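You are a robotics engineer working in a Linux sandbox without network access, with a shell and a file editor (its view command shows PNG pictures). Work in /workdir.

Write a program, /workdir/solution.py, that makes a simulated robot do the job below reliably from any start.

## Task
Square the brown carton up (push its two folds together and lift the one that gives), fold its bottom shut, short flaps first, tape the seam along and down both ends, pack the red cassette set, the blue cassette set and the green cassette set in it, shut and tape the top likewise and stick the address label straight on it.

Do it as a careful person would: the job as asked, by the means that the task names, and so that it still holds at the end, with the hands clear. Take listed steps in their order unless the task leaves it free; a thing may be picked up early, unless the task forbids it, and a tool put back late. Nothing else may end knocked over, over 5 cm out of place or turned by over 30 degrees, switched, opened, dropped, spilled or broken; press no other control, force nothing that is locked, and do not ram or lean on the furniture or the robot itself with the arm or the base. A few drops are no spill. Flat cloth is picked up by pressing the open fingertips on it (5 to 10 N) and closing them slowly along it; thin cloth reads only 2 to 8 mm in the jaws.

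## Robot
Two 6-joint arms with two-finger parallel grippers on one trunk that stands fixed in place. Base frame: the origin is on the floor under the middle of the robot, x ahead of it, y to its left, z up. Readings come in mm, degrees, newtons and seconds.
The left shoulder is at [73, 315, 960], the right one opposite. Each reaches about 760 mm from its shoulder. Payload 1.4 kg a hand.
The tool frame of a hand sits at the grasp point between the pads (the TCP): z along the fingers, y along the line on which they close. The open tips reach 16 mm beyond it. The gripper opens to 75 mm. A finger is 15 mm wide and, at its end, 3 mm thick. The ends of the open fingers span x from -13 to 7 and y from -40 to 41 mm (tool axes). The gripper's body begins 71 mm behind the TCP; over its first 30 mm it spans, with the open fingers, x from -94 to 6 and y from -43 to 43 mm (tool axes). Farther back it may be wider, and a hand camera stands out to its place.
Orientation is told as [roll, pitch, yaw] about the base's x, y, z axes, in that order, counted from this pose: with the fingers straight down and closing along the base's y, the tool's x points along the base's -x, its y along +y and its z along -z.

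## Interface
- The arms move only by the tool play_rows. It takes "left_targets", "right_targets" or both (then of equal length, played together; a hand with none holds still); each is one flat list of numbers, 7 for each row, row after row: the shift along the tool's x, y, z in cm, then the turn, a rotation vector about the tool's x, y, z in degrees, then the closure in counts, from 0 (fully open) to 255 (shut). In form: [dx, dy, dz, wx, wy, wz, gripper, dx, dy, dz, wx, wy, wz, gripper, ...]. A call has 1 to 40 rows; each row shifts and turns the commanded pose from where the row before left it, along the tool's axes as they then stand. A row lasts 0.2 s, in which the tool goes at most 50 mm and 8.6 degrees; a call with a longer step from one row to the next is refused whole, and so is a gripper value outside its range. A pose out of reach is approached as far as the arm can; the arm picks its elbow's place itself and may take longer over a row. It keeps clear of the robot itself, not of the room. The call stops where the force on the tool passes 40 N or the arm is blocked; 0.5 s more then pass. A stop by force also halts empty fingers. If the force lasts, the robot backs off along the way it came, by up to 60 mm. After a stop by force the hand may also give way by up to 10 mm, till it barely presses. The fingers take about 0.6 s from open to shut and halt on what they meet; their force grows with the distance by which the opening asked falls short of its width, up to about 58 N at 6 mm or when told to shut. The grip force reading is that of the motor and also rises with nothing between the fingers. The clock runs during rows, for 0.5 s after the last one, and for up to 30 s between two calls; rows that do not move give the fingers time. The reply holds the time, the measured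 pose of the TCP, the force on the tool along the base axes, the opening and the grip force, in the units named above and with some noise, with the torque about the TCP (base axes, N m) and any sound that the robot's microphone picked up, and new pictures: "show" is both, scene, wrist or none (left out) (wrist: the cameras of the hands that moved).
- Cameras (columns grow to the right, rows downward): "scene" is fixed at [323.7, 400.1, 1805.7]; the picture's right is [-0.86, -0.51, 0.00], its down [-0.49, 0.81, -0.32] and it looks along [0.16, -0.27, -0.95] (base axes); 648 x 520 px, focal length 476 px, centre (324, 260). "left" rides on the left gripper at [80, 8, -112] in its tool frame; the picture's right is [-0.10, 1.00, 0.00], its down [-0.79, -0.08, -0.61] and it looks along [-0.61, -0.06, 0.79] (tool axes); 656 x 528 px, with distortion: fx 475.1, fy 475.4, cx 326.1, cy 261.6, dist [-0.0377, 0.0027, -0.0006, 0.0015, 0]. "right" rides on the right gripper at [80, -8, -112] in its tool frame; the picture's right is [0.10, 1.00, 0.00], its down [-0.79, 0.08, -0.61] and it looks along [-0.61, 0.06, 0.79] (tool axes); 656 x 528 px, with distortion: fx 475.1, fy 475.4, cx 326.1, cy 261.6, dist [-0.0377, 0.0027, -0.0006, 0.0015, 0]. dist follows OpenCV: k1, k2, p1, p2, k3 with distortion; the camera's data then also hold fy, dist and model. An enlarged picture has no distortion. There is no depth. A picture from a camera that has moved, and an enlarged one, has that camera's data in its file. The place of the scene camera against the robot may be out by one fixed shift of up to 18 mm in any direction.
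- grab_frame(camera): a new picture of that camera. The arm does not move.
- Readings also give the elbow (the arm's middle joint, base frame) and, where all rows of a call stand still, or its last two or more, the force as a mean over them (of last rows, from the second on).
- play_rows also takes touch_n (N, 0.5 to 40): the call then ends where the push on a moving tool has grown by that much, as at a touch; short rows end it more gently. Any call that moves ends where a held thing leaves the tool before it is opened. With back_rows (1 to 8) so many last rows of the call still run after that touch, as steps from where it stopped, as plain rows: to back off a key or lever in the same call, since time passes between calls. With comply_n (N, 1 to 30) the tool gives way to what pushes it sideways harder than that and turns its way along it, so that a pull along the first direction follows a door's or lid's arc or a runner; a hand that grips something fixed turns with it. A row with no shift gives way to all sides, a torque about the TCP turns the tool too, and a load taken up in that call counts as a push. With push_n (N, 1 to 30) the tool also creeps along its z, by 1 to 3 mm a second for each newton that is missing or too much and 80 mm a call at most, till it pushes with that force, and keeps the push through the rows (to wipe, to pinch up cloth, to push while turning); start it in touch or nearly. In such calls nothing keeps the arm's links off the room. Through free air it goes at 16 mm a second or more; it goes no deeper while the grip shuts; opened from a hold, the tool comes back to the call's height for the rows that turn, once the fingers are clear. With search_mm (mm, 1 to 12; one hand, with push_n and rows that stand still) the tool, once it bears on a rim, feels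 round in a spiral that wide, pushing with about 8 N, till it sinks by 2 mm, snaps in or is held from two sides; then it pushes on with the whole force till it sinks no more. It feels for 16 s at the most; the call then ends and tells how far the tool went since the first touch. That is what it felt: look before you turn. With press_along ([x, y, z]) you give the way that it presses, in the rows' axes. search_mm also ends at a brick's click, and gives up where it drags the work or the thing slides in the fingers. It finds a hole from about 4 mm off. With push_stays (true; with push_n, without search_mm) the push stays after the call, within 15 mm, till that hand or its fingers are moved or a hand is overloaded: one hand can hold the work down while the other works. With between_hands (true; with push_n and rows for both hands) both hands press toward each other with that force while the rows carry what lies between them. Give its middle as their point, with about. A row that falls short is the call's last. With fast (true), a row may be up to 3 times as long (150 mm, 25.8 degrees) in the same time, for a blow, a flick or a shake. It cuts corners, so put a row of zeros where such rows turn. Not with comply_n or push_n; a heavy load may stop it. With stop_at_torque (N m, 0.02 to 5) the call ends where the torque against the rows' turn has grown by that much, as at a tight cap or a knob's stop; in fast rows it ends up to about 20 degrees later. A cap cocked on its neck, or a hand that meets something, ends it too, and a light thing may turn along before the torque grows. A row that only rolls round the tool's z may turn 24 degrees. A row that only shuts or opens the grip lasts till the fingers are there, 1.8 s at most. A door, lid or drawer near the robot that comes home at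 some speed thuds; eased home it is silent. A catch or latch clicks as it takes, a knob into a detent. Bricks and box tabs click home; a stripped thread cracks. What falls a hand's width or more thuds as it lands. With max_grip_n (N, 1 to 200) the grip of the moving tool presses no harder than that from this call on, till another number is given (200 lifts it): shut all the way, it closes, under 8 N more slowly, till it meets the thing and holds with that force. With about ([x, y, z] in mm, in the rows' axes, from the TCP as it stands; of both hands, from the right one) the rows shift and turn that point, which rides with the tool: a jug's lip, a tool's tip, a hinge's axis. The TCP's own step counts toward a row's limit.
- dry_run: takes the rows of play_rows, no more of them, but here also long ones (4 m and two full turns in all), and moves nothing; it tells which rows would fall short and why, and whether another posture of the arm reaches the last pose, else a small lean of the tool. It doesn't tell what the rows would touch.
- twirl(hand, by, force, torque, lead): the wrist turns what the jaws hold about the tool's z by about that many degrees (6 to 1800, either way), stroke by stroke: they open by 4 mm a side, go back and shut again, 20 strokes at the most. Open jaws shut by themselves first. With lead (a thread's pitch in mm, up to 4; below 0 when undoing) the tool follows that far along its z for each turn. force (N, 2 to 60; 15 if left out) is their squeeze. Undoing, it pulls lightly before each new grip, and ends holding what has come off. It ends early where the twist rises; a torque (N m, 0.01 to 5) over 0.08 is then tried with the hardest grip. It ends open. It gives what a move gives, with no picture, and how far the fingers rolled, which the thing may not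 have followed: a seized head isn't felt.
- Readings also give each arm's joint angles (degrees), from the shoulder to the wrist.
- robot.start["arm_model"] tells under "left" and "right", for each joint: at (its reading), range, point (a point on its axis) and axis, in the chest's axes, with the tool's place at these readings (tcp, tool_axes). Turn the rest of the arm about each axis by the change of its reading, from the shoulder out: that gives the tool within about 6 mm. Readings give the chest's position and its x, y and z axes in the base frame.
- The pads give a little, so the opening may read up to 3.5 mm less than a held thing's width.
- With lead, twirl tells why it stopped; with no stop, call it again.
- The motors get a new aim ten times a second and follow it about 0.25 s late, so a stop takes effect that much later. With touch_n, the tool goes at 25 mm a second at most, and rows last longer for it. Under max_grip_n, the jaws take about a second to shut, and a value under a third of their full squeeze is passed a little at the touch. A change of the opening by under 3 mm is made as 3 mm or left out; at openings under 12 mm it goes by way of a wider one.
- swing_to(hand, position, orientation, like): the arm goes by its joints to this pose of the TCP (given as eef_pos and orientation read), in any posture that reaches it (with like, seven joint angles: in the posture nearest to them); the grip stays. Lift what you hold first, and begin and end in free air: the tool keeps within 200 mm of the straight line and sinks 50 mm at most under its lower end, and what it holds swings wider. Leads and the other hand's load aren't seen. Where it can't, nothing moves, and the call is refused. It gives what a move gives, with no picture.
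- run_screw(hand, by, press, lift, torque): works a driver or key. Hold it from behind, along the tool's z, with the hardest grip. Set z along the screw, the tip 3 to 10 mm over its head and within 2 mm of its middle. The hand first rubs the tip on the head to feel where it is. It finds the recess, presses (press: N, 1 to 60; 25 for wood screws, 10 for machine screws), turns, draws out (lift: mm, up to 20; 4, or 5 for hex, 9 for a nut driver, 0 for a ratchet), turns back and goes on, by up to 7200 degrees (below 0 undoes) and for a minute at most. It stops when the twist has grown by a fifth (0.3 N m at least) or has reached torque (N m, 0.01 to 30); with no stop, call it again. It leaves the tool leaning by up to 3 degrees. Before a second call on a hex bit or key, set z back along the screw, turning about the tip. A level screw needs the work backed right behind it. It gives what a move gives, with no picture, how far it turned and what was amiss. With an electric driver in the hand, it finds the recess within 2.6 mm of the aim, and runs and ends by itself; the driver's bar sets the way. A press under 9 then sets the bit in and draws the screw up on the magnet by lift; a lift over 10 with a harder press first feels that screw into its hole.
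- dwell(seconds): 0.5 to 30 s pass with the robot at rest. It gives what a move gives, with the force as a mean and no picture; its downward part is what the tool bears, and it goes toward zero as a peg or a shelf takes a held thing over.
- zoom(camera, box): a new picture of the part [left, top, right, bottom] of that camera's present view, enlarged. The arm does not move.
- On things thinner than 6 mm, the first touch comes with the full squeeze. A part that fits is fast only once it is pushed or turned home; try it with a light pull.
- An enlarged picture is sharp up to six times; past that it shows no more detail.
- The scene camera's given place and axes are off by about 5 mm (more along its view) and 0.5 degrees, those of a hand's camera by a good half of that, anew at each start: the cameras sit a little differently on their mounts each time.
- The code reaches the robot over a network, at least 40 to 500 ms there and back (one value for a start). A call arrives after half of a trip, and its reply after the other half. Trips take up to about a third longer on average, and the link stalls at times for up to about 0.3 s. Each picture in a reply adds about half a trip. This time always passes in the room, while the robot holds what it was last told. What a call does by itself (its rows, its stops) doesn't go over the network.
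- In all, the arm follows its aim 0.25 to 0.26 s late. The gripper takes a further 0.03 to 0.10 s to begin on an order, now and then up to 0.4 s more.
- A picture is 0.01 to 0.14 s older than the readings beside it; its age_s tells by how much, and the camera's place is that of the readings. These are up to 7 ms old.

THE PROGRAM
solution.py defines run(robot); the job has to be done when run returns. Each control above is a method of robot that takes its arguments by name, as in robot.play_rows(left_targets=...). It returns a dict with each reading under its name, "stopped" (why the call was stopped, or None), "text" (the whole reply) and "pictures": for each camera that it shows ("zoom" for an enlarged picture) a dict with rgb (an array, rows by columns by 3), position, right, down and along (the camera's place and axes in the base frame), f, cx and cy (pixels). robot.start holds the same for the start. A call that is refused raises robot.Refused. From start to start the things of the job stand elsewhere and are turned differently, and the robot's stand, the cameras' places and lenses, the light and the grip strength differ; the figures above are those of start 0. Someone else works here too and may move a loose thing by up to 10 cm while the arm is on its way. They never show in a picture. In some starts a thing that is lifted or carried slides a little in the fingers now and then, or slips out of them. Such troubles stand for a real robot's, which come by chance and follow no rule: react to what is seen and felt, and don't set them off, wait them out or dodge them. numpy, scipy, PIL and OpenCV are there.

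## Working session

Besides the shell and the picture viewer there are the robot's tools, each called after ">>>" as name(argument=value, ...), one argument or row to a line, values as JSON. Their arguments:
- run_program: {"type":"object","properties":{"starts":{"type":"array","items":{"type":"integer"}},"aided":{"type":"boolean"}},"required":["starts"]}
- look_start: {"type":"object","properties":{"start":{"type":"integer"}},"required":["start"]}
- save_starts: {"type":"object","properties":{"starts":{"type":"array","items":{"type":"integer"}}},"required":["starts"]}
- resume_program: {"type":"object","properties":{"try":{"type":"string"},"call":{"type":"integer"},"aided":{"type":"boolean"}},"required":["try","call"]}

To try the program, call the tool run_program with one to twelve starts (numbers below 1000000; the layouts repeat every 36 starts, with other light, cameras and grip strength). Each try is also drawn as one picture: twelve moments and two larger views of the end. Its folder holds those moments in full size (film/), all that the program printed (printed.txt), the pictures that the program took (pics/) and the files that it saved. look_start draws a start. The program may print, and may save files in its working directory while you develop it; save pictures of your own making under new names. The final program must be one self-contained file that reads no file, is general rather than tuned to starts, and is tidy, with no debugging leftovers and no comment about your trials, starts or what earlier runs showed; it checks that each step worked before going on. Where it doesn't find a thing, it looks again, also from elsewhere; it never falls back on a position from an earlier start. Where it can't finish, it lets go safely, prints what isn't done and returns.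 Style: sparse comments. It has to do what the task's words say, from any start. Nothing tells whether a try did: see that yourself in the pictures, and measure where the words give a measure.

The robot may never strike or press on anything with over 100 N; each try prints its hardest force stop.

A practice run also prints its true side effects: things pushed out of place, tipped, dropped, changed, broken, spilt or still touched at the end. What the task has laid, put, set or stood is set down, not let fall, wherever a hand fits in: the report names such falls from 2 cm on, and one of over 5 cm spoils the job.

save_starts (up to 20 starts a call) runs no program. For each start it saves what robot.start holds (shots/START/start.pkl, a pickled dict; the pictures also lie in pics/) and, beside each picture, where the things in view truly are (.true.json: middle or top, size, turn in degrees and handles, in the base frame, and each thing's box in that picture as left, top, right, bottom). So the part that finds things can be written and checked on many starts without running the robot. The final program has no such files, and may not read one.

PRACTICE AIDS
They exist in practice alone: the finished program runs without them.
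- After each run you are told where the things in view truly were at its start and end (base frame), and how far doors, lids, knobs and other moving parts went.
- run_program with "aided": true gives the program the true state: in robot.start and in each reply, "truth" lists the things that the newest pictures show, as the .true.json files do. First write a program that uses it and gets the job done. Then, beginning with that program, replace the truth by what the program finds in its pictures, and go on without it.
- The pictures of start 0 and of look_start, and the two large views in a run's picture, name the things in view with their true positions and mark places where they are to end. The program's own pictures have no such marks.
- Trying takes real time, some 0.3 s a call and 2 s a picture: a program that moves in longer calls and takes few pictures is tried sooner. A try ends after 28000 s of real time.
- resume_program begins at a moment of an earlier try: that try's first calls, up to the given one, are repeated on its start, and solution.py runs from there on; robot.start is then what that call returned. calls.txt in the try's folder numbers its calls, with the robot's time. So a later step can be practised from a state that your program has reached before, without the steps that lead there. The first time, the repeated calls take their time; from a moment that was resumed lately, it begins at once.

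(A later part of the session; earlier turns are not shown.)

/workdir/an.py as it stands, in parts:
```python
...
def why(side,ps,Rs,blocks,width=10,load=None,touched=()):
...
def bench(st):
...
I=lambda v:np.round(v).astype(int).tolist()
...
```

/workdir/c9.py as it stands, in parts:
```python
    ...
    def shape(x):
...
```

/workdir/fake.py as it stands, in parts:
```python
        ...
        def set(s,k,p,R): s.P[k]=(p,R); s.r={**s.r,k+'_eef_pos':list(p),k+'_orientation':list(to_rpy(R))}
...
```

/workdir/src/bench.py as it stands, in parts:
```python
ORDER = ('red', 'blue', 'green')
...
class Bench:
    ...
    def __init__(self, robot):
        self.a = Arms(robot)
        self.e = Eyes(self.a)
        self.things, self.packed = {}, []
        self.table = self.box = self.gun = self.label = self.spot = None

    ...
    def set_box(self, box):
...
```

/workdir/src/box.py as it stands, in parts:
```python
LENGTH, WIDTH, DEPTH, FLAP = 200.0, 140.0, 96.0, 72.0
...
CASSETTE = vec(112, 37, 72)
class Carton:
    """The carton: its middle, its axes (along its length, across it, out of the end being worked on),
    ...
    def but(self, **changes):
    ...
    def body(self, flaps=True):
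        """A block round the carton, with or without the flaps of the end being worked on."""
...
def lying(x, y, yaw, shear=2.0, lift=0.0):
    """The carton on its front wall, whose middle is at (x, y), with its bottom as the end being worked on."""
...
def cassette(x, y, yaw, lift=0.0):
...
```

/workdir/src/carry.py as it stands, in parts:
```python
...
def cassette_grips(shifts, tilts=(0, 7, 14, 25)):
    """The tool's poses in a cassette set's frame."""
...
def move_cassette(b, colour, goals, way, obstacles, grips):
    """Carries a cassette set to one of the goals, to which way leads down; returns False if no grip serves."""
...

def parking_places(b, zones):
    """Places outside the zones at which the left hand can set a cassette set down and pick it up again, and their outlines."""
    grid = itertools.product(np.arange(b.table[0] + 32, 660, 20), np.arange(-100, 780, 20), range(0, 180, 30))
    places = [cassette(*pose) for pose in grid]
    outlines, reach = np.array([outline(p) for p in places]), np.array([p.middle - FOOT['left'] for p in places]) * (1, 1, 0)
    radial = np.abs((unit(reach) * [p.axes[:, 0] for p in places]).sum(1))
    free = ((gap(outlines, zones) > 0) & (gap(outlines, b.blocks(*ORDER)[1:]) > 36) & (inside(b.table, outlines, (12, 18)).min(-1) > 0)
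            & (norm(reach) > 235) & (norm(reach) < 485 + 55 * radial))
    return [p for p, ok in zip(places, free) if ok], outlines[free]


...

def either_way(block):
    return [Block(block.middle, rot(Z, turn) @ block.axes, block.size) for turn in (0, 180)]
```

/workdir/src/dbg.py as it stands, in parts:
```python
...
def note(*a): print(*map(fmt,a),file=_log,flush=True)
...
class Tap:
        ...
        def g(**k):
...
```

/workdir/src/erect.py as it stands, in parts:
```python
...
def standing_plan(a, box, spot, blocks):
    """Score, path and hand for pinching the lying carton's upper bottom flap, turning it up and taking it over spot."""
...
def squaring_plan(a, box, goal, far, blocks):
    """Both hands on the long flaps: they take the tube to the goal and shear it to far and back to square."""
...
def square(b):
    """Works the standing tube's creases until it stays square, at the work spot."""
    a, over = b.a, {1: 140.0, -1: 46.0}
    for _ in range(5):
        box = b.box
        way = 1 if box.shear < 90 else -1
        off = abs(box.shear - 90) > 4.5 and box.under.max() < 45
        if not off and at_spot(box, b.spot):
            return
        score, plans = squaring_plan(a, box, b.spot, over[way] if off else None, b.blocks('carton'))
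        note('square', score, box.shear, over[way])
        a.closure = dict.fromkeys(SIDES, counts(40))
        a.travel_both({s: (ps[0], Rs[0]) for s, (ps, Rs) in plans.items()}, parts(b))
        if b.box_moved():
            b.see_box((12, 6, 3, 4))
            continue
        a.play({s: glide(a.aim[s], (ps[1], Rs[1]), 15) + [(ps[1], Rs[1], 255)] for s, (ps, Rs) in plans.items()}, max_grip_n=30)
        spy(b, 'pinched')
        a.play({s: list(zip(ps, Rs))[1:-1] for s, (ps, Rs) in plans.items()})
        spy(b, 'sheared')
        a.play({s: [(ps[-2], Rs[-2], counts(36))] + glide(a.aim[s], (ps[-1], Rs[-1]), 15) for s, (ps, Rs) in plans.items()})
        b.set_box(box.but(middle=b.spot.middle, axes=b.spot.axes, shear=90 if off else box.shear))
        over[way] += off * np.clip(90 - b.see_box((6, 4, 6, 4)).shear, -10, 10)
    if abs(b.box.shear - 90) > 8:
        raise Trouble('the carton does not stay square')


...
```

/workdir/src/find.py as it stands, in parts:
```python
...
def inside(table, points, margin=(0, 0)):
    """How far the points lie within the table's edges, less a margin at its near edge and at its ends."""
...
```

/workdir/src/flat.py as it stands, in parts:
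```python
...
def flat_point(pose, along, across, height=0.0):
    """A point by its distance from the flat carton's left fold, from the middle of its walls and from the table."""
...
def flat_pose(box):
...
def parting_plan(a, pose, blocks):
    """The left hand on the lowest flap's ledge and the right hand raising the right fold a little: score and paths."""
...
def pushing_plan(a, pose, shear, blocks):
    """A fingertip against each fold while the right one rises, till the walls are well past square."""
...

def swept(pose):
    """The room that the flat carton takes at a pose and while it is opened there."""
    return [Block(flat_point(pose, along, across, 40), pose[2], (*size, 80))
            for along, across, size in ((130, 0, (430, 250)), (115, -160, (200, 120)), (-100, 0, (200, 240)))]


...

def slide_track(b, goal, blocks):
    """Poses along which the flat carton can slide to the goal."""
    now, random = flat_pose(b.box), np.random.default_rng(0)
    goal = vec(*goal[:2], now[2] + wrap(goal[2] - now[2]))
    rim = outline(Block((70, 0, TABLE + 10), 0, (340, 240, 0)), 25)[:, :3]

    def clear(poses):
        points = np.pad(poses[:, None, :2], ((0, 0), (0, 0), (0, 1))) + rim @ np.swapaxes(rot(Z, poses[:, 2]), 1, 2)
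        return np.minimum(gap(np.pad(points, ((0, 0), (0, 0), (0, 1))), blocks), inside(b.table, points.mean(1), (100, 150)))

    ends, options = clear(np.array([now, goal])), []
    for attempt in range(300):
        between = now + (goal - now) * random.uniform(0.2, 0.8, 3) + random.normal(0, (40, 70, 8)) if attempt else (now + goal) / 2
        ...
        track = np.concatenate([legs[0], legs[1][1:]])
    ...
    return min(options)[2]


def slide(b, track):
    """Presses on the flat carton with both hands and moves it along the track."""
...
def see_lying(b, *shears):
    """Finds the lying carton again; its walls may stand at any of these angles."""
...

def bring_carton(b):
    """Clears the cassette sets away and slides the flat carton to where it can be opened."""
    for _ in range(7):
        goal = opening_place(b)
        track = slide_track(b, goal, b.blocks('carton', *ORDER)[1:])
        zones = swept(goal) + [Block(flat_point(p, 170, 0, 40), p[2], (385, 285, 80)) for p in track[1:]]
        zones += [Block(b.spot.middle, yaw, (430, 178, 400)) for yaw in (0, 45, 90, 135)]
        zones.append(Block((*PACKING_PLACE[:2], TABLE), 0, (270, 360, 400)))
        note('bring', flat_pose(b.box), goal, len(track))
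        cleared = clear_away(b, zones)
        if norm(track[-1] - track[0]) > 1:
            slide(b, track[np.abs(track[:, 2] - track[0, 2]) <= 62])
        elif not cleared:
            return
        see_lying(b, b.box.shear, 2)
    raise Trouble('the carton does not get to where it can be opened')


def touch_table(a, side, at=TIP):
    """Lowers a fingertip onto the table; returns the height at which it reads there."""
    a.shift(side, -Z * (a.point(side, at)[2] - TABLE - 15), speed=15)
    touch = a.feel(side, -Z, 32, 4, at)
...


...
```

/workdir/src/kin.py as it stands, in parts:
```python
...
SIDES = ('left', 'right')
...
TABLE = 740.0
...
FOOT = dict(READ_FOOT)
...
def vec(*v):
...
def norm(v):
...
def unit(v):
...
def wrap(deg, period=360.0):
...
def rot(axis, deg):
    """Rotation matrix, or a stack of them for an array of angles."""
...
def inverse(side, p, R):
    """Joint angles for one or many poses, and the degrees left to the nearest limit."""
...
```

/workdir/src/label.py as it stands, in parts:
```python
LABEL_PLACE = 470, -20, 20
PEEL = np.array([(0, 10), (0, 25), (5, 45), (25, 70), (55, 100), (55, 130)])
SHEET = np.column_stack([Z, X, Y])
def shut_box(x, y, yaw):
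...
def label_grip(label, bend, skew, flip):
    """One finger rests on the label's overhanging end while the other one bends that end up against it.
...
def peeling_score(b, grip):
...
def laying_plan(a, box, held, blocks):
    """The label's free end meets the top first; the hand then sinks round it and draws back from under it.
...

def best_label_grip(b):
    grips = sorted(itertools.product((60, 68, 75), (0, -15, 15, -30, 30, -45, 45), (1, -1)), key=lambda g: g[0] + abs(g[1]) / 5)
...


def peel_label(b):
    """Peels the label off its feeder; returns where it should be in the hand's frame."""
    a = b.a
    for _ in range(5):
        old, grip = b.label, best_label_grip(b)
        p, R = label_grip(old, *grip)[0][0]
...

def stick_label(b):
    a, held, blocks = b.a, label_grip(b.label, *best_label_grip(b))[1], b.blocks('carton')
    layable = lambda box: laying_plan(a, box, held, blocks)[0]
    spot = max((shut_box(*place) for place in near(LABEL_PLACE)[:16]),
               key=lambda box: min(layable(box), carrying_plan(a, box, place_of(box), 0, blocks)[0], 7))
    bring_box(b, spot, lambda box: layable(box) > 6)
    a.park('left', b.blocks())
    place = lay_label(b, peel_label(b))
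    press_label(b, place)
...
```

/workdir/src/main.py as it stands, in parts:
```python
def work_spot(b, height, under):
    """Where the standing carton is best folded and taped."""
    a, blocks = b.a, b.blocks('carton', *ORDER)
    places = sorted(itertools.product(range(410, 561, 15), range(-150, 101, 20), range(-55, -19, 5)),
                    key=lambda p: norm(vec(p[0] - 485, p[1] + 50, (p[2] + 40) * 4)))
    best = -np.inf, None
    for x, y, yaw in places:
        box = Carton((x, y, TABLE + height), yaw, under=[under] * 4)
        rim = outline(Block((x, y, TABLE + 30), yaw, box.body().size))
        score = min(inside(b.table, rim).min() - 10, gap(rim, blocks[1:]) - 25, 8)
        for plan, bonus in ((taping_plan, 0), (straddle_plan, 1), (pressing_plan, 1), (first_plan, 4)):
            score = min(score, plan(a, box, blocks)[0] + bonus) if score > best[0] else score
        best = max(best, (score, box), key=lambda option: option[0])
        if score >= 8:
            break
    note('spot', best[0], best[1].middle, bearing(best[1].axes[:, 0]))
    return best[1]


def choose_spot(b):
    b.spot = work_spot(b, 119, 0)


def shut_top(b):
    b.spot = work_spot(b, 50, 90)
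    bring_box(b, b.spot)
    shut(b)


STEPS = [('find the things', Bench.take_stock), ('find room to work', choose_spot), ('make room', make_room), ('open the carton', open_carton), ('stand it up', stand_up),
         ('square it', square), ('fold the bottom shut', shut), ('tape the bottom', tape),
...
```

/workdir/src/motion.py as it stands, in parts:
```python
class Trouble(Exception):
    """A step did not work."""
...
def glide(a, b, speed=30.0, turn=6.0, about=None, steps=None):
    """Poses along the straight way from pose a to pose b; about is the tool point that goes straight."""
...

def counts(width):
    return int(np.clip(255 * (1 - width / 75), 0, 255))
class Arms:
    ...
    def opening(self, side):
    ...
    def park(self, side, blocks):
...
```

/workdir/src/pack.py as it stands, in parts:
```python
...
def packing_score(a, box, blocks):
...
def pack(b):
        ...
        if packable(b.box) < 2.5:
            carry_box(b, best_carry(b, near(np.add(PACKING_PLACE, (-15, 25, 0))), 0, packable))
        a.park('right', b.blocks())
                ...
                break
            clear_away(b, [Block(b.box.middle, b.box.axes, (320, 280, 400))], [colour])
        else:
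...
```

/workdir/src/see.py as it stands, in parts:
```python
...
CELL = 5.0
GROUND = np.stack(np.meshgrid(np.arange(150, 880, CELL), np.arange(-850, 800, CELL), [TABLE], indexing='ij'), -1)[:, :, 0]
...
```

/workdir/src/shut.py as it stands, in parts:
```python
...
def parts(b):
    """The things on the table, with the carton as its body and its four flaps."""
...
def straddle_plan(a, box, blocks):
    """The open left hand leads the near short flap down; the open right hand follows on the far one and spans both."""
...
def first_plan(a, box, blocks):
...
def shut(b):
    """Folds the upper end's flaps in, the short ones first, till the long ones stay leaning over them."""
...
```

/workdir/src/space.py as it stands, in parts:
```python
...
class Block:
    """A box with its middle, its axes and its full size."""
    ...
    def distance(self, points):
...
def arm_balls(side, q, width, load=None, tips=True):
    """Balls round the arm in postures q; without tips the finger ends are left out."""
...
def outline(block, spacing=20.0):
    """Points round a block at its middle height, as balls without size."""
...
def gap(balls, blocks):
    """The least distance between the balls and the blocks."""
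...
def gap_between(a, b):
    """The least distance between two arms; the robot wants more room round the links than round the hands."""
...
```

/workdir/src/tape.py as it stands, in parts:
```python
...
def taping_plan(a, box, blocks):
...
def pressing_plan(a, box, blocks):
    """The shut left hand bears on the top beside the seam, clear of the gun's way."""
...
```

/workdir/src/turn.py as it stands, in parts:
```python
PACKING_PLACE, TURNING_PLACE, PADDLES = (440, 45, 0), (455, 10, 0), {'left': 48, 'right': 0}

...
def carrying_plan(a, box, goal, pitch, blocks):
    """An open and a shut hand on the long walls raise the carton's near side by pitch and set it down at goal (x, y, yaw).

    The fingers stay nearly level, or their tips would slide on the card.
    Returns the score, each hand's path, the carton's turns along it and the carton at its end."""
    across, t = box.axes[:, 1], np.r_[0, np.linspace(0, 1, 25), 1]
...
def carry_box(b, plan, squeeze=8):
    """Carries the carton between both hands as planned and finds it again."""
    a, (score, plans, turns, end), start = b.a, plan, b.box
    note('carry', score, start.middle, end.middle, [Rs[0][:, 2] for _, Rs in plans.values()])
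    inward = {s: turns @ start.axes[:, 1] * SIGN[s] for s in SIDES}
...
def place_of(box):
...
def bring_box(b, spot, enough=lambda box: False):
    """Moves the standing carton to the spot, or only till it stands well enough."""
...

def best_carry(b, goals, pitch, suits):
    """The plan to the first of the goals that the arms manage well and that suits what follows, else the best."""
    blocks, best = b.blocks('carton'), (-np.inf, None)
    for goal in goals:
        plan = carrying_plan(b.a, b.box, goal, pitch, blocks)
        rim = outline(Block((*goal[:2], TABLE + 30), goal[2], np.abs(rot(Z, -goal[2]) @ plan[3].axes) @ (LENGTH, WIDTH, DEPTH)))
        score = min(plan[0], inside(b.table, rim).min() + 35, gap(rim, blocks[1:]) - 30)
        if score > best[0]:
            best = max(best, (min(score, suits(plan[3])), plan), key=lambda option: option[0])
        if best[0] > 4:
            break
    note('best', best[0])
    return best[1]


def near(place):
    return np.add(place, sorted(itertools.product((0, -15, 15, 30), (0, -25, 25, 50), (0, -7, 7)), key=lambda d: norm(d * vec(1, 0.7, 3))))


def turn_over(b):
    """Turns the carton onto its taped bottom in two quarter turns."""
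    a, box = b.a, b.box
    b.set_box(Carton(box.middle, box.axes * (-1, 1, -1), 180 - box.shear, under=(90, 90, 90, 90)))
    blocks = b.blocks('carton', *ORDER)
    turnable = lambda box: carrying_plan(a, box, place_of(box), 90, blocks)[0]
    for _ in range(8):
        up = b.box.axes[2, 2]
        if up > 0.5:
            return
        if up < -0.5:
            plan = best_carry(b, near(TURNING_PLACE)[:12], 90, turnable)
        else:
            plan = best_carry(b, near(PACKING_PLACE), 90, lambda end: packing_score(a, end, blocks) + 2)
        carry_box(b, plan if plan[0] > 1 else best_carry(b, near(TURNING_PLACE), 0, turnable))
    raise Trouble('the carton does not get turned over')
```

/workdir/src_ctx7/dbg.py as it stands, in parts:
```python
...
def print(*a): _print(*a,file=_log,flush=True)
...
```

```bash
cd /workdir; cp -r src src_ctx14; python3 - <<'E'
import re
def sub(path,old,new,cnt=1):
    s=open(path).read(); assert old in s,(path,old); open(path,'w').write(s.replace(old,new,cnt))
def between(path,a,b,new):
    s=open(path).read(); i=s.index(a); j=s.index(b,i) if b else len(s); open(path,'w').write(s[:i]+new+s[j:])
sub('src/motion.py','''def counts(width):''','''def first_good(options, tests, enough):
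    """The first option that scores enough in all the tests, else the one that does best; and its score."""
    chosen, best = None, -np.inf
    for option in options:
        score = enough
        for test in tests:
            if score > best:
                score = min(score, test(option))
        if score > best:
            chosen, best = option, score
        if best >= enough:
            break
    return chosen, best


def counts(width):''')
between('src/carry.py','def parking_places','def either_way','''def floor_taken(blocks, plans=()):
    """The cells of the table that the blocks take, and the hands where their plans bring them as low as a cassette set."""
    taken = np.any([block.distance(GROUND + Z * (block.middle[2] - TABLE)) < 0 for block in blocks], 0).astype(np.uint8)
    for plan in plans:
        for side, path in plan.items():
            balls = arm_balls(side, inverse(side, *path)[0], 48).reshape(-1, 4)
            for *centre, radius in balls[balls[:, 2] - balls[:, 3] < TABLE + CASSETTE[2] + 12]:
                cv2.circle(taken, cells(vec(*centre))[::-1], int(radius / CELL + 0.5), 1, -1)
    return taken > 0


def cells(points):
    index = np.clip(np.rint((points - GROUND[0, 0])[..., :2] / CELL).astype(int), 0, np.subtract(GROUND.shape[:2], 1))
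    return index[..., 0], index[..., 1]


def room_from(taken, outlines):
    return ndimage.distance_transform_edt(~taken, CELL)[cells(outlines[..., :3])].min(-1)


def parking_places(b, taken):
    """Free places at which the left hand can set a cassette set down and pick it up again, and their outlines."""
    grid = itertools.product(np.arange(b.table[0] + 32, 660, 20), np.arange(-100, 780, 20), range(0, 180, 30))
    places = [cassette(*pose) for pose in grid]
    outlines, reach = np.array([outline(p) for p in places]), np.array([p.middle - FOOT['left'] for p in places]) * (1, 1, 0)
    radial = np.abs((unit(reach) * [p.axes[:, 0] for p in places]).sum(1))
    free = ((room_from(taken, outlines) > 22) & (gap(outlines, b.blocks(*ORDER)[1:]) > 36) & (inside(b.table, outlines, (12, 18)).min(-1) > 0)
            & (norm(reach) > 235) & (norm(reach) < 495 + 65 * radial))
    return [p for p, ok in zip(places, free) if ok], outlines[free]


def clear_away(b, taken, wanted=None, also=()):
    """Sets the cassette sets that stand on taken cells down elsewhere, and off the wanted cells if it can be.

    Returns whether any was moved."""
    waiting = [c for c in ORDER if c in b.things]
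    todo = sorted((c for c in waiting if c in also or room_from(taken, outline(b.things[c])) < 10), key=lambda c: -b.things[c].middle[1])
    if not todo:
        return False
    b.a.park('right', b.blocks())
    places, outlines = parking_places(b, taken)
    apart = lambda blocks: gap(outlines, blocks) > 27
    lasting = room_from(taken if wanted is None else wanted, outlines) > 22
    for _ in range(8):
        colour, old = todo[0], b.things[todo[0]]
        free = np.flatnonzero(apart([b.things[c] for c in waiting if c != colour]))
        left = apart([b.things[c] for c in waiting if c not in todo]) * (1 + 3 * lasting) * (len(todo) > 1)
        cost = [norm(places[i].middle - old.middle) / 400 - 2 * lasting[i] - 3 * left @ apart([places[i]]) / (left.sum() + 1) for i in free]
        best = free[np.argsort(cost)]
        goals = [turned for i in (*best[:8], *best[8::9][:8]) for turned in either_way(places[i])]
        note('clear', colour, todo, len(places), len(free), lasting[free].sum())
        if goals and move_cassette(b, colour, goals, np.outer((65, 12, 0), Z), b.blocks(colour), cassette_grips((0, -25, 25), (0, 12, 25, 38, 50))):
            todo.pop(0)
        else:
            todo = [c for c in waiting if c not in todo] + todo[1:] + todo[:1]
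        if not todo:
            return True
    raise Trouble('there is no room for the cassette sets')


''')
sub('src/carry.py',"cv2.circle(taken, cells(vec(*centre))[::-1], int(radius / CELL + 0.5), 1, -1)","cv2.circle(taken, [int(i) for i in cells(vec(*centre))[::-1]], int(radius / CELL + 0.5), 1, -1)")
between('src/flat.py','def swept(pose)','def slide_track','''def flat_block(pose, spare=0.0):
    """The flat carton, with room beyond its left fold for the walls to lean over."""
    return Block(flat_point(pose, 170 - spare / 2, 0, 40), pose[2], (345 + spare, 245, 80))


def opening_tests(b):
    a, fixed = b.a, b.blocks('carton', *ORDER)
    return (lambda pose: min(gap(outline(flat_block(pose, 85)), fixed[1:]) - 5,
                             inside(b.table, flat_point(pose, (0, 115, 340), (-100, -145, -100))).min()) / 2,
            lambda pose: parting_plan(a, pose, fixed)[0], lambda pose: pushing_plan(a, pose, 12, fixed)[0],
            lambda pose: standing_plan(a, lying(*pose, 65), b.spot, fixed)[0])


def opening_place(b):
    """The pose at which the flat carton is best opened and stood up."""
    now, sets = flat_pose(b.box), np.array([outline(b.things[c]) for c in ORDER])
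    poses = [now] + [vec(x, y, yaw) for x in range(420, 541, 20) for y in range(-90, 301, 25) for yaw in (-90, -82, -98, -75, -105, -60)]
    cost = lambda p: (norm(p[:2] - (465, 70)) / 60 + abs(p[2] + 90) / 15 + (p is not now) * (2 + norm(p - now) / 150)
                      + (gap(sets, [flat_block(p, 170)]) < 0).sum() * (0.7 + max(0, p[1] + 520 - b.table[1]) / 30))
    pose, score = first_good(sorted(poses, key=cost), opening_tests(b), 7)
    note('opening', pose, score)
    return pose


''')
between('src/flat.py','def bring_carton','def touch_table','''def bring_carton(b):
    """Clears the cassette sets away and slides the flat carton to where it can be opened."""
    a, fixed = b.a, b.blocks('carton', *ORDER)
    for _ in range(7):
        now = flat_pose(b.box)
        off = norm((now - b.opening)[:2]) + 2 * abs(wrap(now[2] - b.opening[2]))
        stays = off < 8 or first_good([now], opening_tests(b), 9)[1] > off / 25 - 0.5
        track = [now] if stays else slide_track(b, b.opening, fixed[1:])
        blocks = [flat_block(track[-1], 85)] + [flat_block(pose) for pose in track] + [Block(b.spot.middle, yaw, (380, 158, 9)) for yaw in (0, 45, 90, 135)]
        taken = floor_taken(blocks, [parting_plan(a, track[-1], fixed)[1], pushing_plan(a, track[-1], 12, fixed)[1]])
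        note('bring', now, b.opening, stays, len(track))
        cleared = clear_away(b, taken, turning_floor(b, b.spot))
        if not stays:
            slide(b, track[np.abs(track[:, 2] - track[0, 2]) <= 62])
        elif not cleared:
            return
        see_lying(b, b.box.shear, 2)
    raise Trouble('the carton does not get to where it can be opened')


''')
sub('src/turn.py',"PACKING_PLACE, TURNING_PLACE, PADDLES = (440, 45, 0), (455, 10, 0), {'left': 48, 'right': 0}","PADDLES = {'left': 48, 'right': 0}")
sub('src/turn.py',"""    The fingers stay nearly level, or their tips would slide on the card.
""","""    The open hand turns the carton and the shut one is its pivot. The fingers stay nearly level, or their tips would slide.
""")
sub('src/turn.py',"""    note('carry', score,""","""    if score < -1:
        raise Trouble('the carton cannot be reached from both sides')
    note('carry', score,""")
between('src/turn.py','def best_carry',None,'''def best_carry(b, goals, pitch, suits):
    """The plan to the first of the goals that the arms manage well and that suits what follows, else the best."""
    blocks = b.blocks('carton')

    def room(plan):
        yaw = place_of(plan[3])[2]
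        rim = outline(Block((*plan[3].middle[:2], TABLE + 30), yaw, np.abs(rot(Z, -yaw) @ plan[3].axes) @ (LENGTH, WIDTH, DEPTH)))
        return min(plan[0], inside(b.table, rim).min() + 35, gap(rim, blocks[1:]) - 30)

    plan, score = first_good((carrying_plan(b.a, b.box, goal, pitch, blocks) for goal in goals), (room, lambda plan: suits(plan[3])), 3)
    note('best', score)
    return plan


def near(place):
    return np.add(place, sorted(itertools.product((0, -15, 15, 30), (0, -25, 25), (0, -7, 7)), key=lambda d: norm(d * vec(1, 0.7, 3))))


def upside_down(x, y, yaw):
    """The carton on its open top flaps, with the top as the end being worked on."""
    return Carton((x, y, TABLE + 119), rot(Z, yaw) * (-1, 1, -1), under=[90] * 4)


def quarter_turns(b, start, place):
    blocks = b.blocks('carton', *ORDER)
    first = carrying_plan(b.a, start, place, 90, blocks)
    return first, carrying_plan(b.a, first[3], place, 90, blocks)


def turning_place(b):
    """Where the carton is best turned over and packed."""
    places = sorted(((x, y, round(y / 9) + turn) for x in (435, 415, 455, 475) for y in range(-20, 221, 30) for turn in (3, -4, 10)),
                    key=lambda p: norm(vec(p[0] - 440, (p[1] - 30) / 2, (p[2] - p[1] / 9 - 3) * 3)))
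    packable = lambda p: packing_score(b.a, Carton((*p[:2], TABLE + 50), p[2], under=[90] * 4), b.blocks('carton', *ORDER)) + 2
    on_table = lambda p: inside(b.table, outline(Block((*p[:2], TABLE), p[2], (LENGTH, WIDTH, 0)))).min() / 2 + 5
    place, score = first_good(places, (on_table, packable, lambda p: min(plan[0] for plan in quarter_turns(b, upside_down(*p), p))), 5)
    note('turning', place, score)
    return vec(*place)


def turning_floor(b, start):
    """The cells of the table that turning the carton over takes."""
    ways = quarter_turns(b, upside_down(*place_of(start)), b.turning)
    return floor_taken([Block((*p[:2], TABLE), p[2], (270, 190, 9)) for p in np.linspace(place_of(start), b.turning, 4)], [plan[1] for plan in ways])


def turn_over(b):
    """Turns the carton onto its taped bottom in two quarter turns."""
    a, blocks = b.a, b.blocks('carton', *ORDER)
    clear_away(b, turning_floor(b, b.box))
    b.set_box(Carton(b.box.middle, b.box.axes * (-1, 1, -1), 180 - b.box.shear, under=(90, 90, 90, 90)))
    turnable = lambda box: carrying_plan(a, box, place_of(box), 90, blocks)[0]
    for _ in range(8):
        up = b.box.axes[2, 2]
        if up > 0.5:
            return
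        plan = best_carry(b, near(b.turning)[:12], 90, turnable if up < -0.5 else lambda end: packing_score(a, end, blocks) + 2)
        carry_box(b, plan if plan[0] > 1 else best_carry(b, near(b.turning)[:12], 0, turnable))
    raise Trouble('the carton does not get turned over')
''')
sub('src/pack.py',"near(np.add(PACKING_PLACE, (-15, 25, 0)))","near(b.turning + (-15, 25, 0))")
sub('src/pack.py',"clear_away(b, [Block(b.box.middle, b.box.axes, (320, 280, 400))], [colour])","clear_away(b, floor_taken([Block(b.box.middle, b.box.axes, (280, 230, 9))]), also=[colour])")
between('src/main.py','def work_spot','STEPS =','''def work_spot(b, height, under):
    """Where the standing carton is best folded and taped."""
    a, blocks = b.a, b.blocks('carton', *ORDER)
    places = sorted(itertools.product(range(410, 561, 15), range(-150, 101, 20), range(-55, -14, 5)),
                    key=lambda p: norm(vec(p[0] - 485, p[1] + 50, (p[2] + 40) * 4)))

    def room(box):
        rim = outline(Block((*box.middle[:2], TABLE + 30), box.axes, box.body().size))
        return min(inside(b.table, rim).min() - 10, gap(rim, blocks[1:]) - 25)

    spot, score = first_good((Carton((x, y, TABLE + height), yaw, under=[under] * 4) for x, y, yaw in places),
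                             (room, lambda box: taping_plan(a, box, blocks)[0], lambda box: first_plan(a, box, blocks)[0] + 4,
                              lambda box: straddle_plan(a, box, blocks)[0] + 1, lambda box: pressing_plan(a, box, blocks)[0] + 1), 8)
    note('spot', score, place_of(spot))
    return spot


def plan_work(b):
    b.spot, b.turning = work_spot(b, 119, 0), turning_place(b)
    b.opening = opening_place(b)


def shut_top(b):
    b.spot = work_spot(b, 50, 90)
    shut(b)


''')
sub('src/main.py',"('find room to work', choose_spot)","('find room to work', plan_work)")
sub('src/bench.py',"self.table = self.box = self.gun = self.label = self.spot = None","self.table = self.box = self.gun = self.label = self.opening = self.spot = self.turning = None")
between('src/label.py','def best_label_grip','def peel_label','''def best_label_grip(b, box):
    """A grip that peels the label and can lay it on the carton, and its score."""
    grips = sorted(itertools.product((60, 68, 75), (0, -15, 15, -30, 30, -45, 45), (1, -1)), key=lambda g: g[0] + abs(g[1]) / 5)
    layable = lambda grip: laying_plan(b.a, box, label_grip(b.label, *grip)[1], b.blocks('carton'))[0]
    grip, score = first_good(grips, (lambda grip: peeling_score(b, grip), layable), 6)
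    note('label grip', grip, score)
    return grip, score


''')
sub('src/label.py',"old, grip = b.label, best_label_grip(b)","old, grip = b.label, best_label_grip(b, b.box)[0]")
between('src/label.py','def stick_label',"    a.park('left', b.blocks())\n    place = lay_label",'''def stick_label(b):
    a, blocks = b.a, b.blocks('carton')
    if best_label_grip(b, b.box)[1] < 2:
        held = label_grip(b.label, *best_label_grip(b, shut_box(*b.turning))[0])[1]
        layable = lambda box: laying_plan(a, box, held, blocks)[0]
        spots = (shut_box(*place) for place in np.linspace(place_of(b.box), b.turning + (20, -20, 20), 7))
        bring_box(b, first_good(spots, (layable, lambda box: carrying_plan(a, box, place_of(box), 0, blocks)[0]), 7)[0], lambda box: layable(box) > 5)
''')
sub('src/label.py',"LABEL_PLACE = 470, -20, 20\n","")
sub('src/erect.py',"""        score, plans = squaring_plan(a, box, b.spot, over[way] if off else None, b.blocks('carton'))
""","""        goals = [box.but(middle=p, axes=R) for p, R in glide((box.middle, box.axes), (b.spot.middle, b.spot.axes), steps=3)[::-1]]
        plan = lambda goal: squaring_plan(a, box, goal, over[way] if off else None, b.blocks('carton'))
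        goal = first_good(goals, [lambda goal: plan(goal)[0]], 2)[0]
        score, plans = plan(goal)
""")
sub('src/erect.py',"b.set_box(box.but(middle=b.spot.middle, axes=b.spot.axes, shear=90 if off else box.shear))","b.set_box(goal.but(shear=90 if off else box.shear))")
E
./mk3.sh 12 -; time OMP_NUM_THREADS=1 python3 fake.py 13 | cut -c1-200 | grep -v "^  \|^ledge\|^under" | tail -70
```

```text
best 3
carry 3.6 [485. -50. 859.] [435.  40. 859.] ([-0.1  -0.98 -0.15] [ 0.63  0.75 -0.22])
moved? [0. 0. 0. 0.] 100.0 500.0
span [ 3.8 65.9  4.7] [ -3.  -69.7  -2.1]
span 136.0 139.1
span 136.0 139.9
best 3
carry 9.3 [435.  40. 859.] [435.  40. 843.] ([ 0.19 -0.97 -0.11] [ 0.22  0.95 -0.22])
moved? [0. 0. 0. 0.] 100.0 500.0
span [ 9.  68.   4.2] [  7.  -67.8   1.6]
span 135.8 136.6
span 135.8 137.5
best 3
carry 7.2 [435.  40. 843.] [435.   40.  789.2] ([ 0.28 -0.95 -0.16] [ 0.1   0.97 -0.22])
moved? [0. 0. 0. 0.] 100.0 500.0
span [ 5.  69.1 31.5] [  1.6 -71.4  26.9]
span 140.7 141.4
span 140.7 141.1
>> 9 pack it
pick red 0 0 [18.  0. 26.] [-0.24  0.   -0.97] 3.4 [485.6  46.2]
put [ 0.09 -0.01 -0.11] 36 0.1
packed red 0.0 ()
pick blue 0 0 [28.  0. 26.] [-0.24  0.   -0.97] 5.9 [435.  40.]
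put [ 0.09 -0.02 -0.02] 36 0.1
packed blue 0.0 ()
pick green 1 0 [-18.   0.  26.] [ 0.24  0.   -0.97] 3.4 [384.4  33.8]
put [ 0.04 -0.03  0.04] 36 0.1
packed green 0.0 ()
>> 10 fold the top shut
spot 8 [485. -70. -35.]
square 15.0 90.0 46.0
moved? [0. 0. 0. 0.] 100.0 500.0
straddle 8.7 [[-0.59 -0.   -0.81] [ 0.    1.    0.  ] [ 0.81 -0.   -0.59]]
moved? [0. 0. 0. 0.] 100.0 500.0
right [ -0.9 -27.1  38.5] left [-72.9   1.3  27. ]
first 4.4 [-88.  72.  98.] [[-0.34  0.   -0.94] [ 0.    1.    0.  ] [ 0.94  0.   -0.34]]
second 15.0 [[-0.   -0.87 -0.5 ] [-1.    0.   -0.  ] [ 0.    0.5  -0.87]]
>> 11 tape the top
gun lean 0 10.4
gun [ 524.  -459.   -99.7] [ 524.  -459.   -99.7]
gun lean 0 10.4
gun lifted 22 nan
hold 8.0 [[-0.77 -0.   -0.64] [ 0.    1.    0.  ] [ 0.64  0.   -0.77]]
moved? [0. 0. 0. 0.] 100.0 500.0
tips [-51.6   2.8  25.5]
press 9.5 [-25.1  65.9  62.3] [[ 0.38 -0.66  0.64] [-0.87 -0.5  -0.  ] [ 0.32 -0.56 -0.77]]
strip True
gun lean 0 10.4
>> 12 stick the label on
label grip (75 -45 1) -3.8
label grip (60 30 1) 4.3
best 3
carry 11.6 [485. -70. 790.] [471.7 -30.  789.2] ([-0.02 -0.99 -0.15] [ 0.56  0.8  -0.22])
moved? [0. 0. 0. 0.] 100.0 500.0
span [-6.5 65.4 25.5] [  3.3 -71.3  28.4]
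span 137.0 138.9
span 137.0 139.3
best 3
carry 13.6 [471.7 -30.  789.2] [465.  -10.  789.2] ([ 0.09 -0.97 -0.22] [ 0.34  0.91 -0.22])
moved? [0. 0. 0. 0.] 100.0 500.0
span [-9.  65.2 30.2] [ -4.4 -70.6  27.9]
span 135.9 136.0
span 135.9 135.6
label grip (60 15 1) 6
label [ 293.6 -429.3  -71.8] [ 293.6 -429.3  -71.8] ()
lay 8.0 [438.9 -41.2 937. ] [ 0.77  0.35 -0.54]
in hand [0. 0. 0. 0. 0. 0.] 100.0 [480.9 -32.4 903.3] ()
label lies [467.6 -33.9 -83.7] (467.6 -33.9 -83.7) 100.0 [465.  -10.  789.2] 6.3 ()

13 ok 44s cpu 810s sim 0 !!/workdir/solution.py:2034: RuntimeWarning: invalid value encountered in arccos
  note('gun lifted', a.opening('right'), np.degrees(np.arccos(-R[2] @ GUN_GRIP[1][2] * -1)))

real	0m45.211s
user	0m43.092s
sys	0m1.962s
```

```bash
cd /workdir; sed -i "s/note('gun lifted', a.opening('right'), np.degrees(np.arccos(-R\[2\] @ GUN_GRIP\[1\]\[2\] \* -1)))/note('gun lifted', a.opening('right'))/" src/tape.py; ./mk3.sh 12 -; (OMP_NUM_THREADS=1 timeout 3000 python3 fake.py > /tmp/fk_all.txt 2>&1 &) ; sleep 570; cat /tmp/fk_all.txt
```

```text
0 ok 41s cpu 774s sim 0 !!
1 ok 47s cpu 833s sim 0 !!
3 ok 36s cpu 767s sim 0 !!
2 Trouble('the arms cannot both get to their places') 58s cpu 670s sim 6 !!
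4 ok 45s cpu 762s sim 0 !!
5 Trouble('the arms cannot both get to their places') 44s cpu 384s sim 2 !!
7 ok 41s cpu 736s sim 0 !!
6 ok 84s cpu 795s sim 4 !!
8 Trouble('no free way for the right arm') 35s cpu 175s sim 2 !!
10 ok 45s cpu 763s sim 0 !!
9 ok 60s cpu 778s sim 6 !!
11 ok 44s cpu 787s sim 0 !!
12 ok 48s cpu 828s sim 0 !!
13 ok 46s cpu 810s sim 0 !!
14 Trouble('the arms cannot both get to their places') 36s cpu 350s sim 2 !!
16 Trouble('the right arm cannot get to its place') 51s cpu 785s sim 0 !!
15 Trouble('no free way for the right arm') 58s cpu 186s sim 2 !!
18 Trouble('the arms cannot both get to their places') 28s cpu 187s sim 0 !!
17 ok 69s cpu 784s sim 5 !!
19 Trouble('the arms cannot both get to their places') 35s cpu 359s sim 0 !!
21 ok 52s cpu 766s sim 0 !!
20 ok 61s cpu 759s sim 2 !!
```

```bash
cd /workdir; cat /tmp/fk_all.txt | tail -15; pgrep -f fake.py | wc -l; for s in 2 5 8 14 15 16 18 19; do echo "== $s"; grep -E "^(spot|turning|opening|>>|!!)" /tmp/fk/$s.txt | grep -v "^>>" | cut -c1-190 | tail -6; grep -E "^(best|carry|slide|part|push|stand|square|pick|label grip|lay|first|hold|press|straddle|gun lean|>>)" /tmp/fk/$s.txt | tail -3 | cut -c1-170; grep -o "in [a-z_]*$" /tmp/fk/$s.txt | tr '\n' ' '; echo; done
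```

```text
20 ok 61s cpu 759s sim 2 !!
22 Trouble('the arms cannot both get to their places') 43s cpu 365s sim 2 !!
23 Trouble('the arms cannot both get to their places') 38s cpu 370s sim 2 !!
24 Trouble('the arms cannot both get to their places') 43s cpu 206s sim 0 !!
25 ok 52s cpu 764s sim 0 !!
26 Trouble('the arms cannot both get to their places') 34s cpu 180s sim 0 !!
27 Trouble('no free way for the right arm') 52s cpu 205s sim 0 !!
28 Trouble('the arms cannot both get to their places') 39s cpu 352s sim 0 !!
30 Trouble('the arms cannot both get to their places') 39s cpu 351s sim 2 !!
29 ok 51s cpu 742s sim 0 !!
31 Trouble('the arms cannot both get to their places') 37s cpu 353s sim 2 !!
33 Trouble('the arms cannot both get to their places') 34s cpu 171s sim 0 !!
32 ok 68s cpu 754s sim 6 !!
35 ok 58s cpu 784s sim 2 !!
34 ok 80s cpu 803s sim 2 !!
0
== 2
!!REACH  follow travel aim views search see_box right (0.0 0 [ 385.  -13. 1009.] [ 50.  37.  51.  88. 126.  77.])
!!REACH  move shift fold_long shut run one right (-7.0 2 [ 450.  -35. 1007.] [ 34.  56.  14.  95.  84. -20.])
!!REACH  follow travel fold_long shut run one right (-0.5 0 [ 444.  -30. 1021.] [ 34.  48.  25.  88.  83. -19.])
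!!REACH  carry_box turn_over run one mapstar worker left (-0.6 10 [412. 152. 851.] [ -2.  48. 145. -89.  34.  91.])
!!REACH  carry_box turn_over run one mapstar worker left (-0.5 0 [414. 153. 852.] [ -2.  48. 145. -88.  34.  91.])
spot 5.9 [485. -10. -20.]
label grip (60 30 1) 6
best -0.4
carry -0.4 [485. -10. 790.] [470.   20.  789.2] ([ 0.03 -0.98 -0.21] [ 0.41  0.91 -0.07])
in bring_box in carry_box in travel_both 
== 5
spot 8 [485. -30. -40.]
turning (435 70 11) 5
opening [500. 210. -90.] 7
!!REACH  move shift stand_up run one mapstar right (0.1 1 [ 389.  -31. 1002.] [ 49.  35.  57.  88. 130.  89.])
!!REACH  follow travel aim views search see_box right (1.2 0 [ 384.  -47. 1007.] [ 46.  32.  59.  87. 125.  80.])
best -57.4
best -0.3
carry -0.3 [485. -30. 859.] [435.  70. 859.] ([-0.1  -0.98 -0.15] [ 0.44  0.87 -0.22])
in run in turn_over in carry_box in travel_both 
== 8
spot 6.5 [470.  50. -30.]
turning (435 40 7) 5
opening [460. 160. -90.] 7
!!REACH  move shift stand_up run one mapstar right (-0.6 2 [369.  36. 995.] [ 60.  43.  48.  89. 140.  90.])
!!REACH  follow travel aim views search see_box right (0.6 0 [ 366.   25. 1000.] [ 59.  40.  50.  87. 137.  81.])
stand 10.0 right [372.1  90.  895.2] [ 0.58  0.77 -0.27]
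>> 5 square it
square 2.5 56.0 140.0
in square in travel_both in travel in travel_path in route 
== 14
spot 8 [485. -30. -40.]
turning (435 40 7) 5
opening [ 460.  110. -105.] 7
!!REACH  move shift stand_up run one mapstar right (0.1 1 [ 389.  -31. 1002.] [ 49.  35.  57.  88. 130.  89.])
!!REACH  follow travel aim views search see_box right (0.9 0 [ 383.  -41. 1008.] [ 48.  32.  58.  87. 127.  80.])
best -57.4
best -0.3
carry -0.3 [485. -30. 859.] [435.  40. 859.] ([-0.1  -0.98 -0.15] [ 0.63  0.75 -0.22])
in run in turn_over in carry_box in travel_both 
== 15
spot 6.5 [470.  50. -30.]
turning (415 100 14) 5
opening [480. 185. -90.] 7
!!REACH  move shift stand_up run one mapstar right (-0.6 2 [369.  36. 995.] [ 60.  43.  48.  89. 140.  90.])
!!REACH  follow travel aim views search see_box right (1.1 0 [ 363.   31. 1002.] [ 58.  39.  50.  87. 133.  84.])
stand 10.0 right [392.1 115.  895.2] [ 0.58  0.77 -0.27]
>> 5 square it
square 2.5 56.0 140.0
in square in travel_both in travel in travel_path in route 
== 16
spot 8 [485. -50. -40.]
turning (435 40 7) 5
opening [500. 135. -90.] 7
spot 8 [515. -50. -35.]
carry 4.8 [495.  -26.7 789.2] [485.  -15.  789.2] ([ 0.13 -0.97 -0.21] [ 0.45  0.87 -0.22])
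label grip (60 30 1) 6
lay 6.9 [454.8 -45.  936.1] [ 0.75  0.45 -0.48]
in run in stick_label in press_label in reach in travel_path 
== 18
spot 8 [470. -50. -40.]
turning (435 40 7) 5
opening [460.  60. -82.] 7
stand 10.0 left [382.7 -21.5 895.2] [ 0.68 -0.68 -0.27]
>> 5 square it
square 2.5 56.0 140.0
in run in square in travel_both 
== 19
spot 8 [485. -30. -40.]
turning (435 40 7) 5
opening [500. 110. -98.] 7
best -57.4
best -0.3
carry -0.3 [485. -30. 859.] [435.  40. 859.] ([-0.1  -0.98 -0.15] [ 0.63  0.75 -0.22])
in run in turn_over in carry_box in travel_both 
```

```bash
cd /workdir; cat > /tmp/m8.py <<'E'
import sys; sys.path.insert(0,'/workdir')
from an import *
b=bench(18); a=b.a
for place,shear in (((470,-50,-40),56),((470,-50,-40),75),((470,50,-30),56),((470,50,-30),75)):
    box=Carton((*place[:2],859),place[2],shear); b.set_box(box)
    score,plans=squaring_plan(a,box,box,140,b.blocks('carton'))
    print(place,shear,round(score,1))
    q={s:inverse(s,*plans[s])[0] for s in SIDES}
    print(' apart',I(gap_between(arm_balls('left',q['left'],40),arm_balls('right',q['right'],40))[[0,1,2,8,14,30,-2,-1]]))
    for s in SIDES: why(s,plans[s][0][[0,1,14]],plans[s][1][[0,1,14]],parts(b),40)
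E
OMP_NUM_THREADS=1 python3 /tmp/m8.py; grep -h "^spot" /tmp/fk/{0..35}.txt | sort | uniq -c | sort -rn | awk '{printf "%s; ", $0}' | tr -s ' '
```

```text
(470, -50, -40) 56 2.5
 apart [16, -3, -3, 12, 24, 18, 11, 12]
   l 0 [477, 22, 1005] q [33, 36, 54, 61, 86, -6] room 15 gap 20 block 10 ball 43 touched 1000
   l 1 [500, 3, 953] q [33, 43, 55, 53, 86, -6] room 16 gap 15 block 10 ball 33 touched 1000
   l 2 [421, 53, 953] q [34, 19, 91, 40, 87, -5] room 47 gap 0 block 9 ball 45 touched 1000
   r 0 [385, -57, 992] q [51, 28, 73, 80, 140, 91] room 8 gap 15 block 11 ball 43 touched 1000
   r 1 [421, -87, 953] q [44, 27, 84, 63, 139, 81] room 25 gap 4 block 9 ball 32 touched 1000
   r 2 [500, -137, 953] q [32, 31, 79, 50, 136, 63] room 37 gap -9 block 11 ball 32 touched 1000
(470, -50, -40) 75 8.5
 apart [24, 19, 19, 61, 38, 58, 39, 51]
   l 0 [493, 21, 992] q [31, 20, 90, 20, 83, -6] room 55 gap 15 block 10 ball 33 touched 1000
   l 1 [529, -8, 953] q [32, 32, 82, 16, 84, -5] room 44 gap 13 block 10 ball 22 touched 1000
   l 2 [459, 20, 953] q [34, 16, 105, 10, 85, -4] room 69 gap -5 block 10 ball 36 touched 1000
   r 0 [427, -105, 1005] q [34, 28, 65, 79, 118, 72] room 9 gap 20 block 11 ball 43 touched 1000
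   r 1 [450, -124, 953] q [30, 28, 76, 65, 118, 67] room 23 gap 15 block 11 ball 43 touched 1000
   r 2 [519, -153, 953] q [22, 41, 57, 68, 116, 59] room 18 gap -2 block 8 ball 36 touched 1000
(470, 50, -30) 56 2.5
 apart [17, -5, -5, 13, 25, 20, 11, 13]
   l 0 [465, 122, 1005] q [23, 20, 78, 52, 86, -6] room 35 gap 20 block 10 ball 43 touched 1000
   l 1 [491, 107, 953] q [23, 27, 80, 43, 87, -6] room 42 gap 15 block 10 ball 33 touched 1000
   l 2 [404, 143, 953] q [24, 6, 107, 37, 87, -5] room 50 gap 0 block 9 ball 45 touched 1000
   r 0 [388, 28, 992] q [57, 42, 50, 84, 139, 86] room 3 gap 15 block 11 ball 43 touched 1000
   r 1 [428, 5, 953] q [51, 40, 64, 67, 139, 77] room 21 gap 4 block 9 ball 32 touched 1000
   r 2 [515, -30, 953] q [41, 46, 54, 59, 136, 62] room 15 gap -9 block 11 ball 32 touched 1000
(470, 50, -30) 75 2.6
 apart [16, 16, 16, 49, 50, 64, 28, 30]
   l 0 [437, 149, 992] q [19, -3, 117, 17, 82, -7] room 57 gap 14 block 9 ball 44 touched 1000
   l 1 [477, 126, 953] q [20, 9, 114, 8, 83, -6] room 61 gap 14 block 9 ball 49 touched 1000
   l 2 [404, 143, 953] q [23, -7, 130, 8, 84, -5] room 44 gap -5 block 9 ball 43 touched 1000
   r 0 [408, 6, 999] q [50, 41, 48, 83, 129, 77] room 4 gap 17 block 11 ball 43 touched 1000
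   r 1 [441, -14, 953] q [45, 39, 61, 68, 128, 71] room 20 gap 4 block 9 ball 32 touched 1000
   r 2 [515, -30, 953] q [38, 53, 38, 72, 126, 62] room 5 gap -5 block 11 ball 46 touched 1000
 13 spot 8 [485. -50. -40.]; 8 spot 8 [485. -30. -40.]; 7 spot 8 [485. -70. -35.]; 4 spot 8 [485. 10. -35.]; 3 spot 8 [515. -50. -35.]; 3 spot 8 [500. -10. -25.]; 2 spot 8 [515. -30. -30.]; 2 spot 8 [500. 10. -20.]; 2 spot 6.5 [470. 50. -30.]; 2 spot 5.4 [485. 30. -15.]; 1 spot 8 [500. -10. -20.]; 1 spot 8 [485. -30. -35.]; 1 spot 8 [485. -10. -35.]; 1 spot 8 [470. -50. -40.]; 1 spot 8 [470. -30. -40.]; 1 spot 8 [470. -10. -35.]; 1 spot 8 [470. 30. -30.]; 1 spot 8 [470. 10. -35.]; 1 spot 8 [470. 10. -30.]; 1 spot 8 [470. 10. -25.]; 1 spot 5.9 [485. -10. -20.]; 
```

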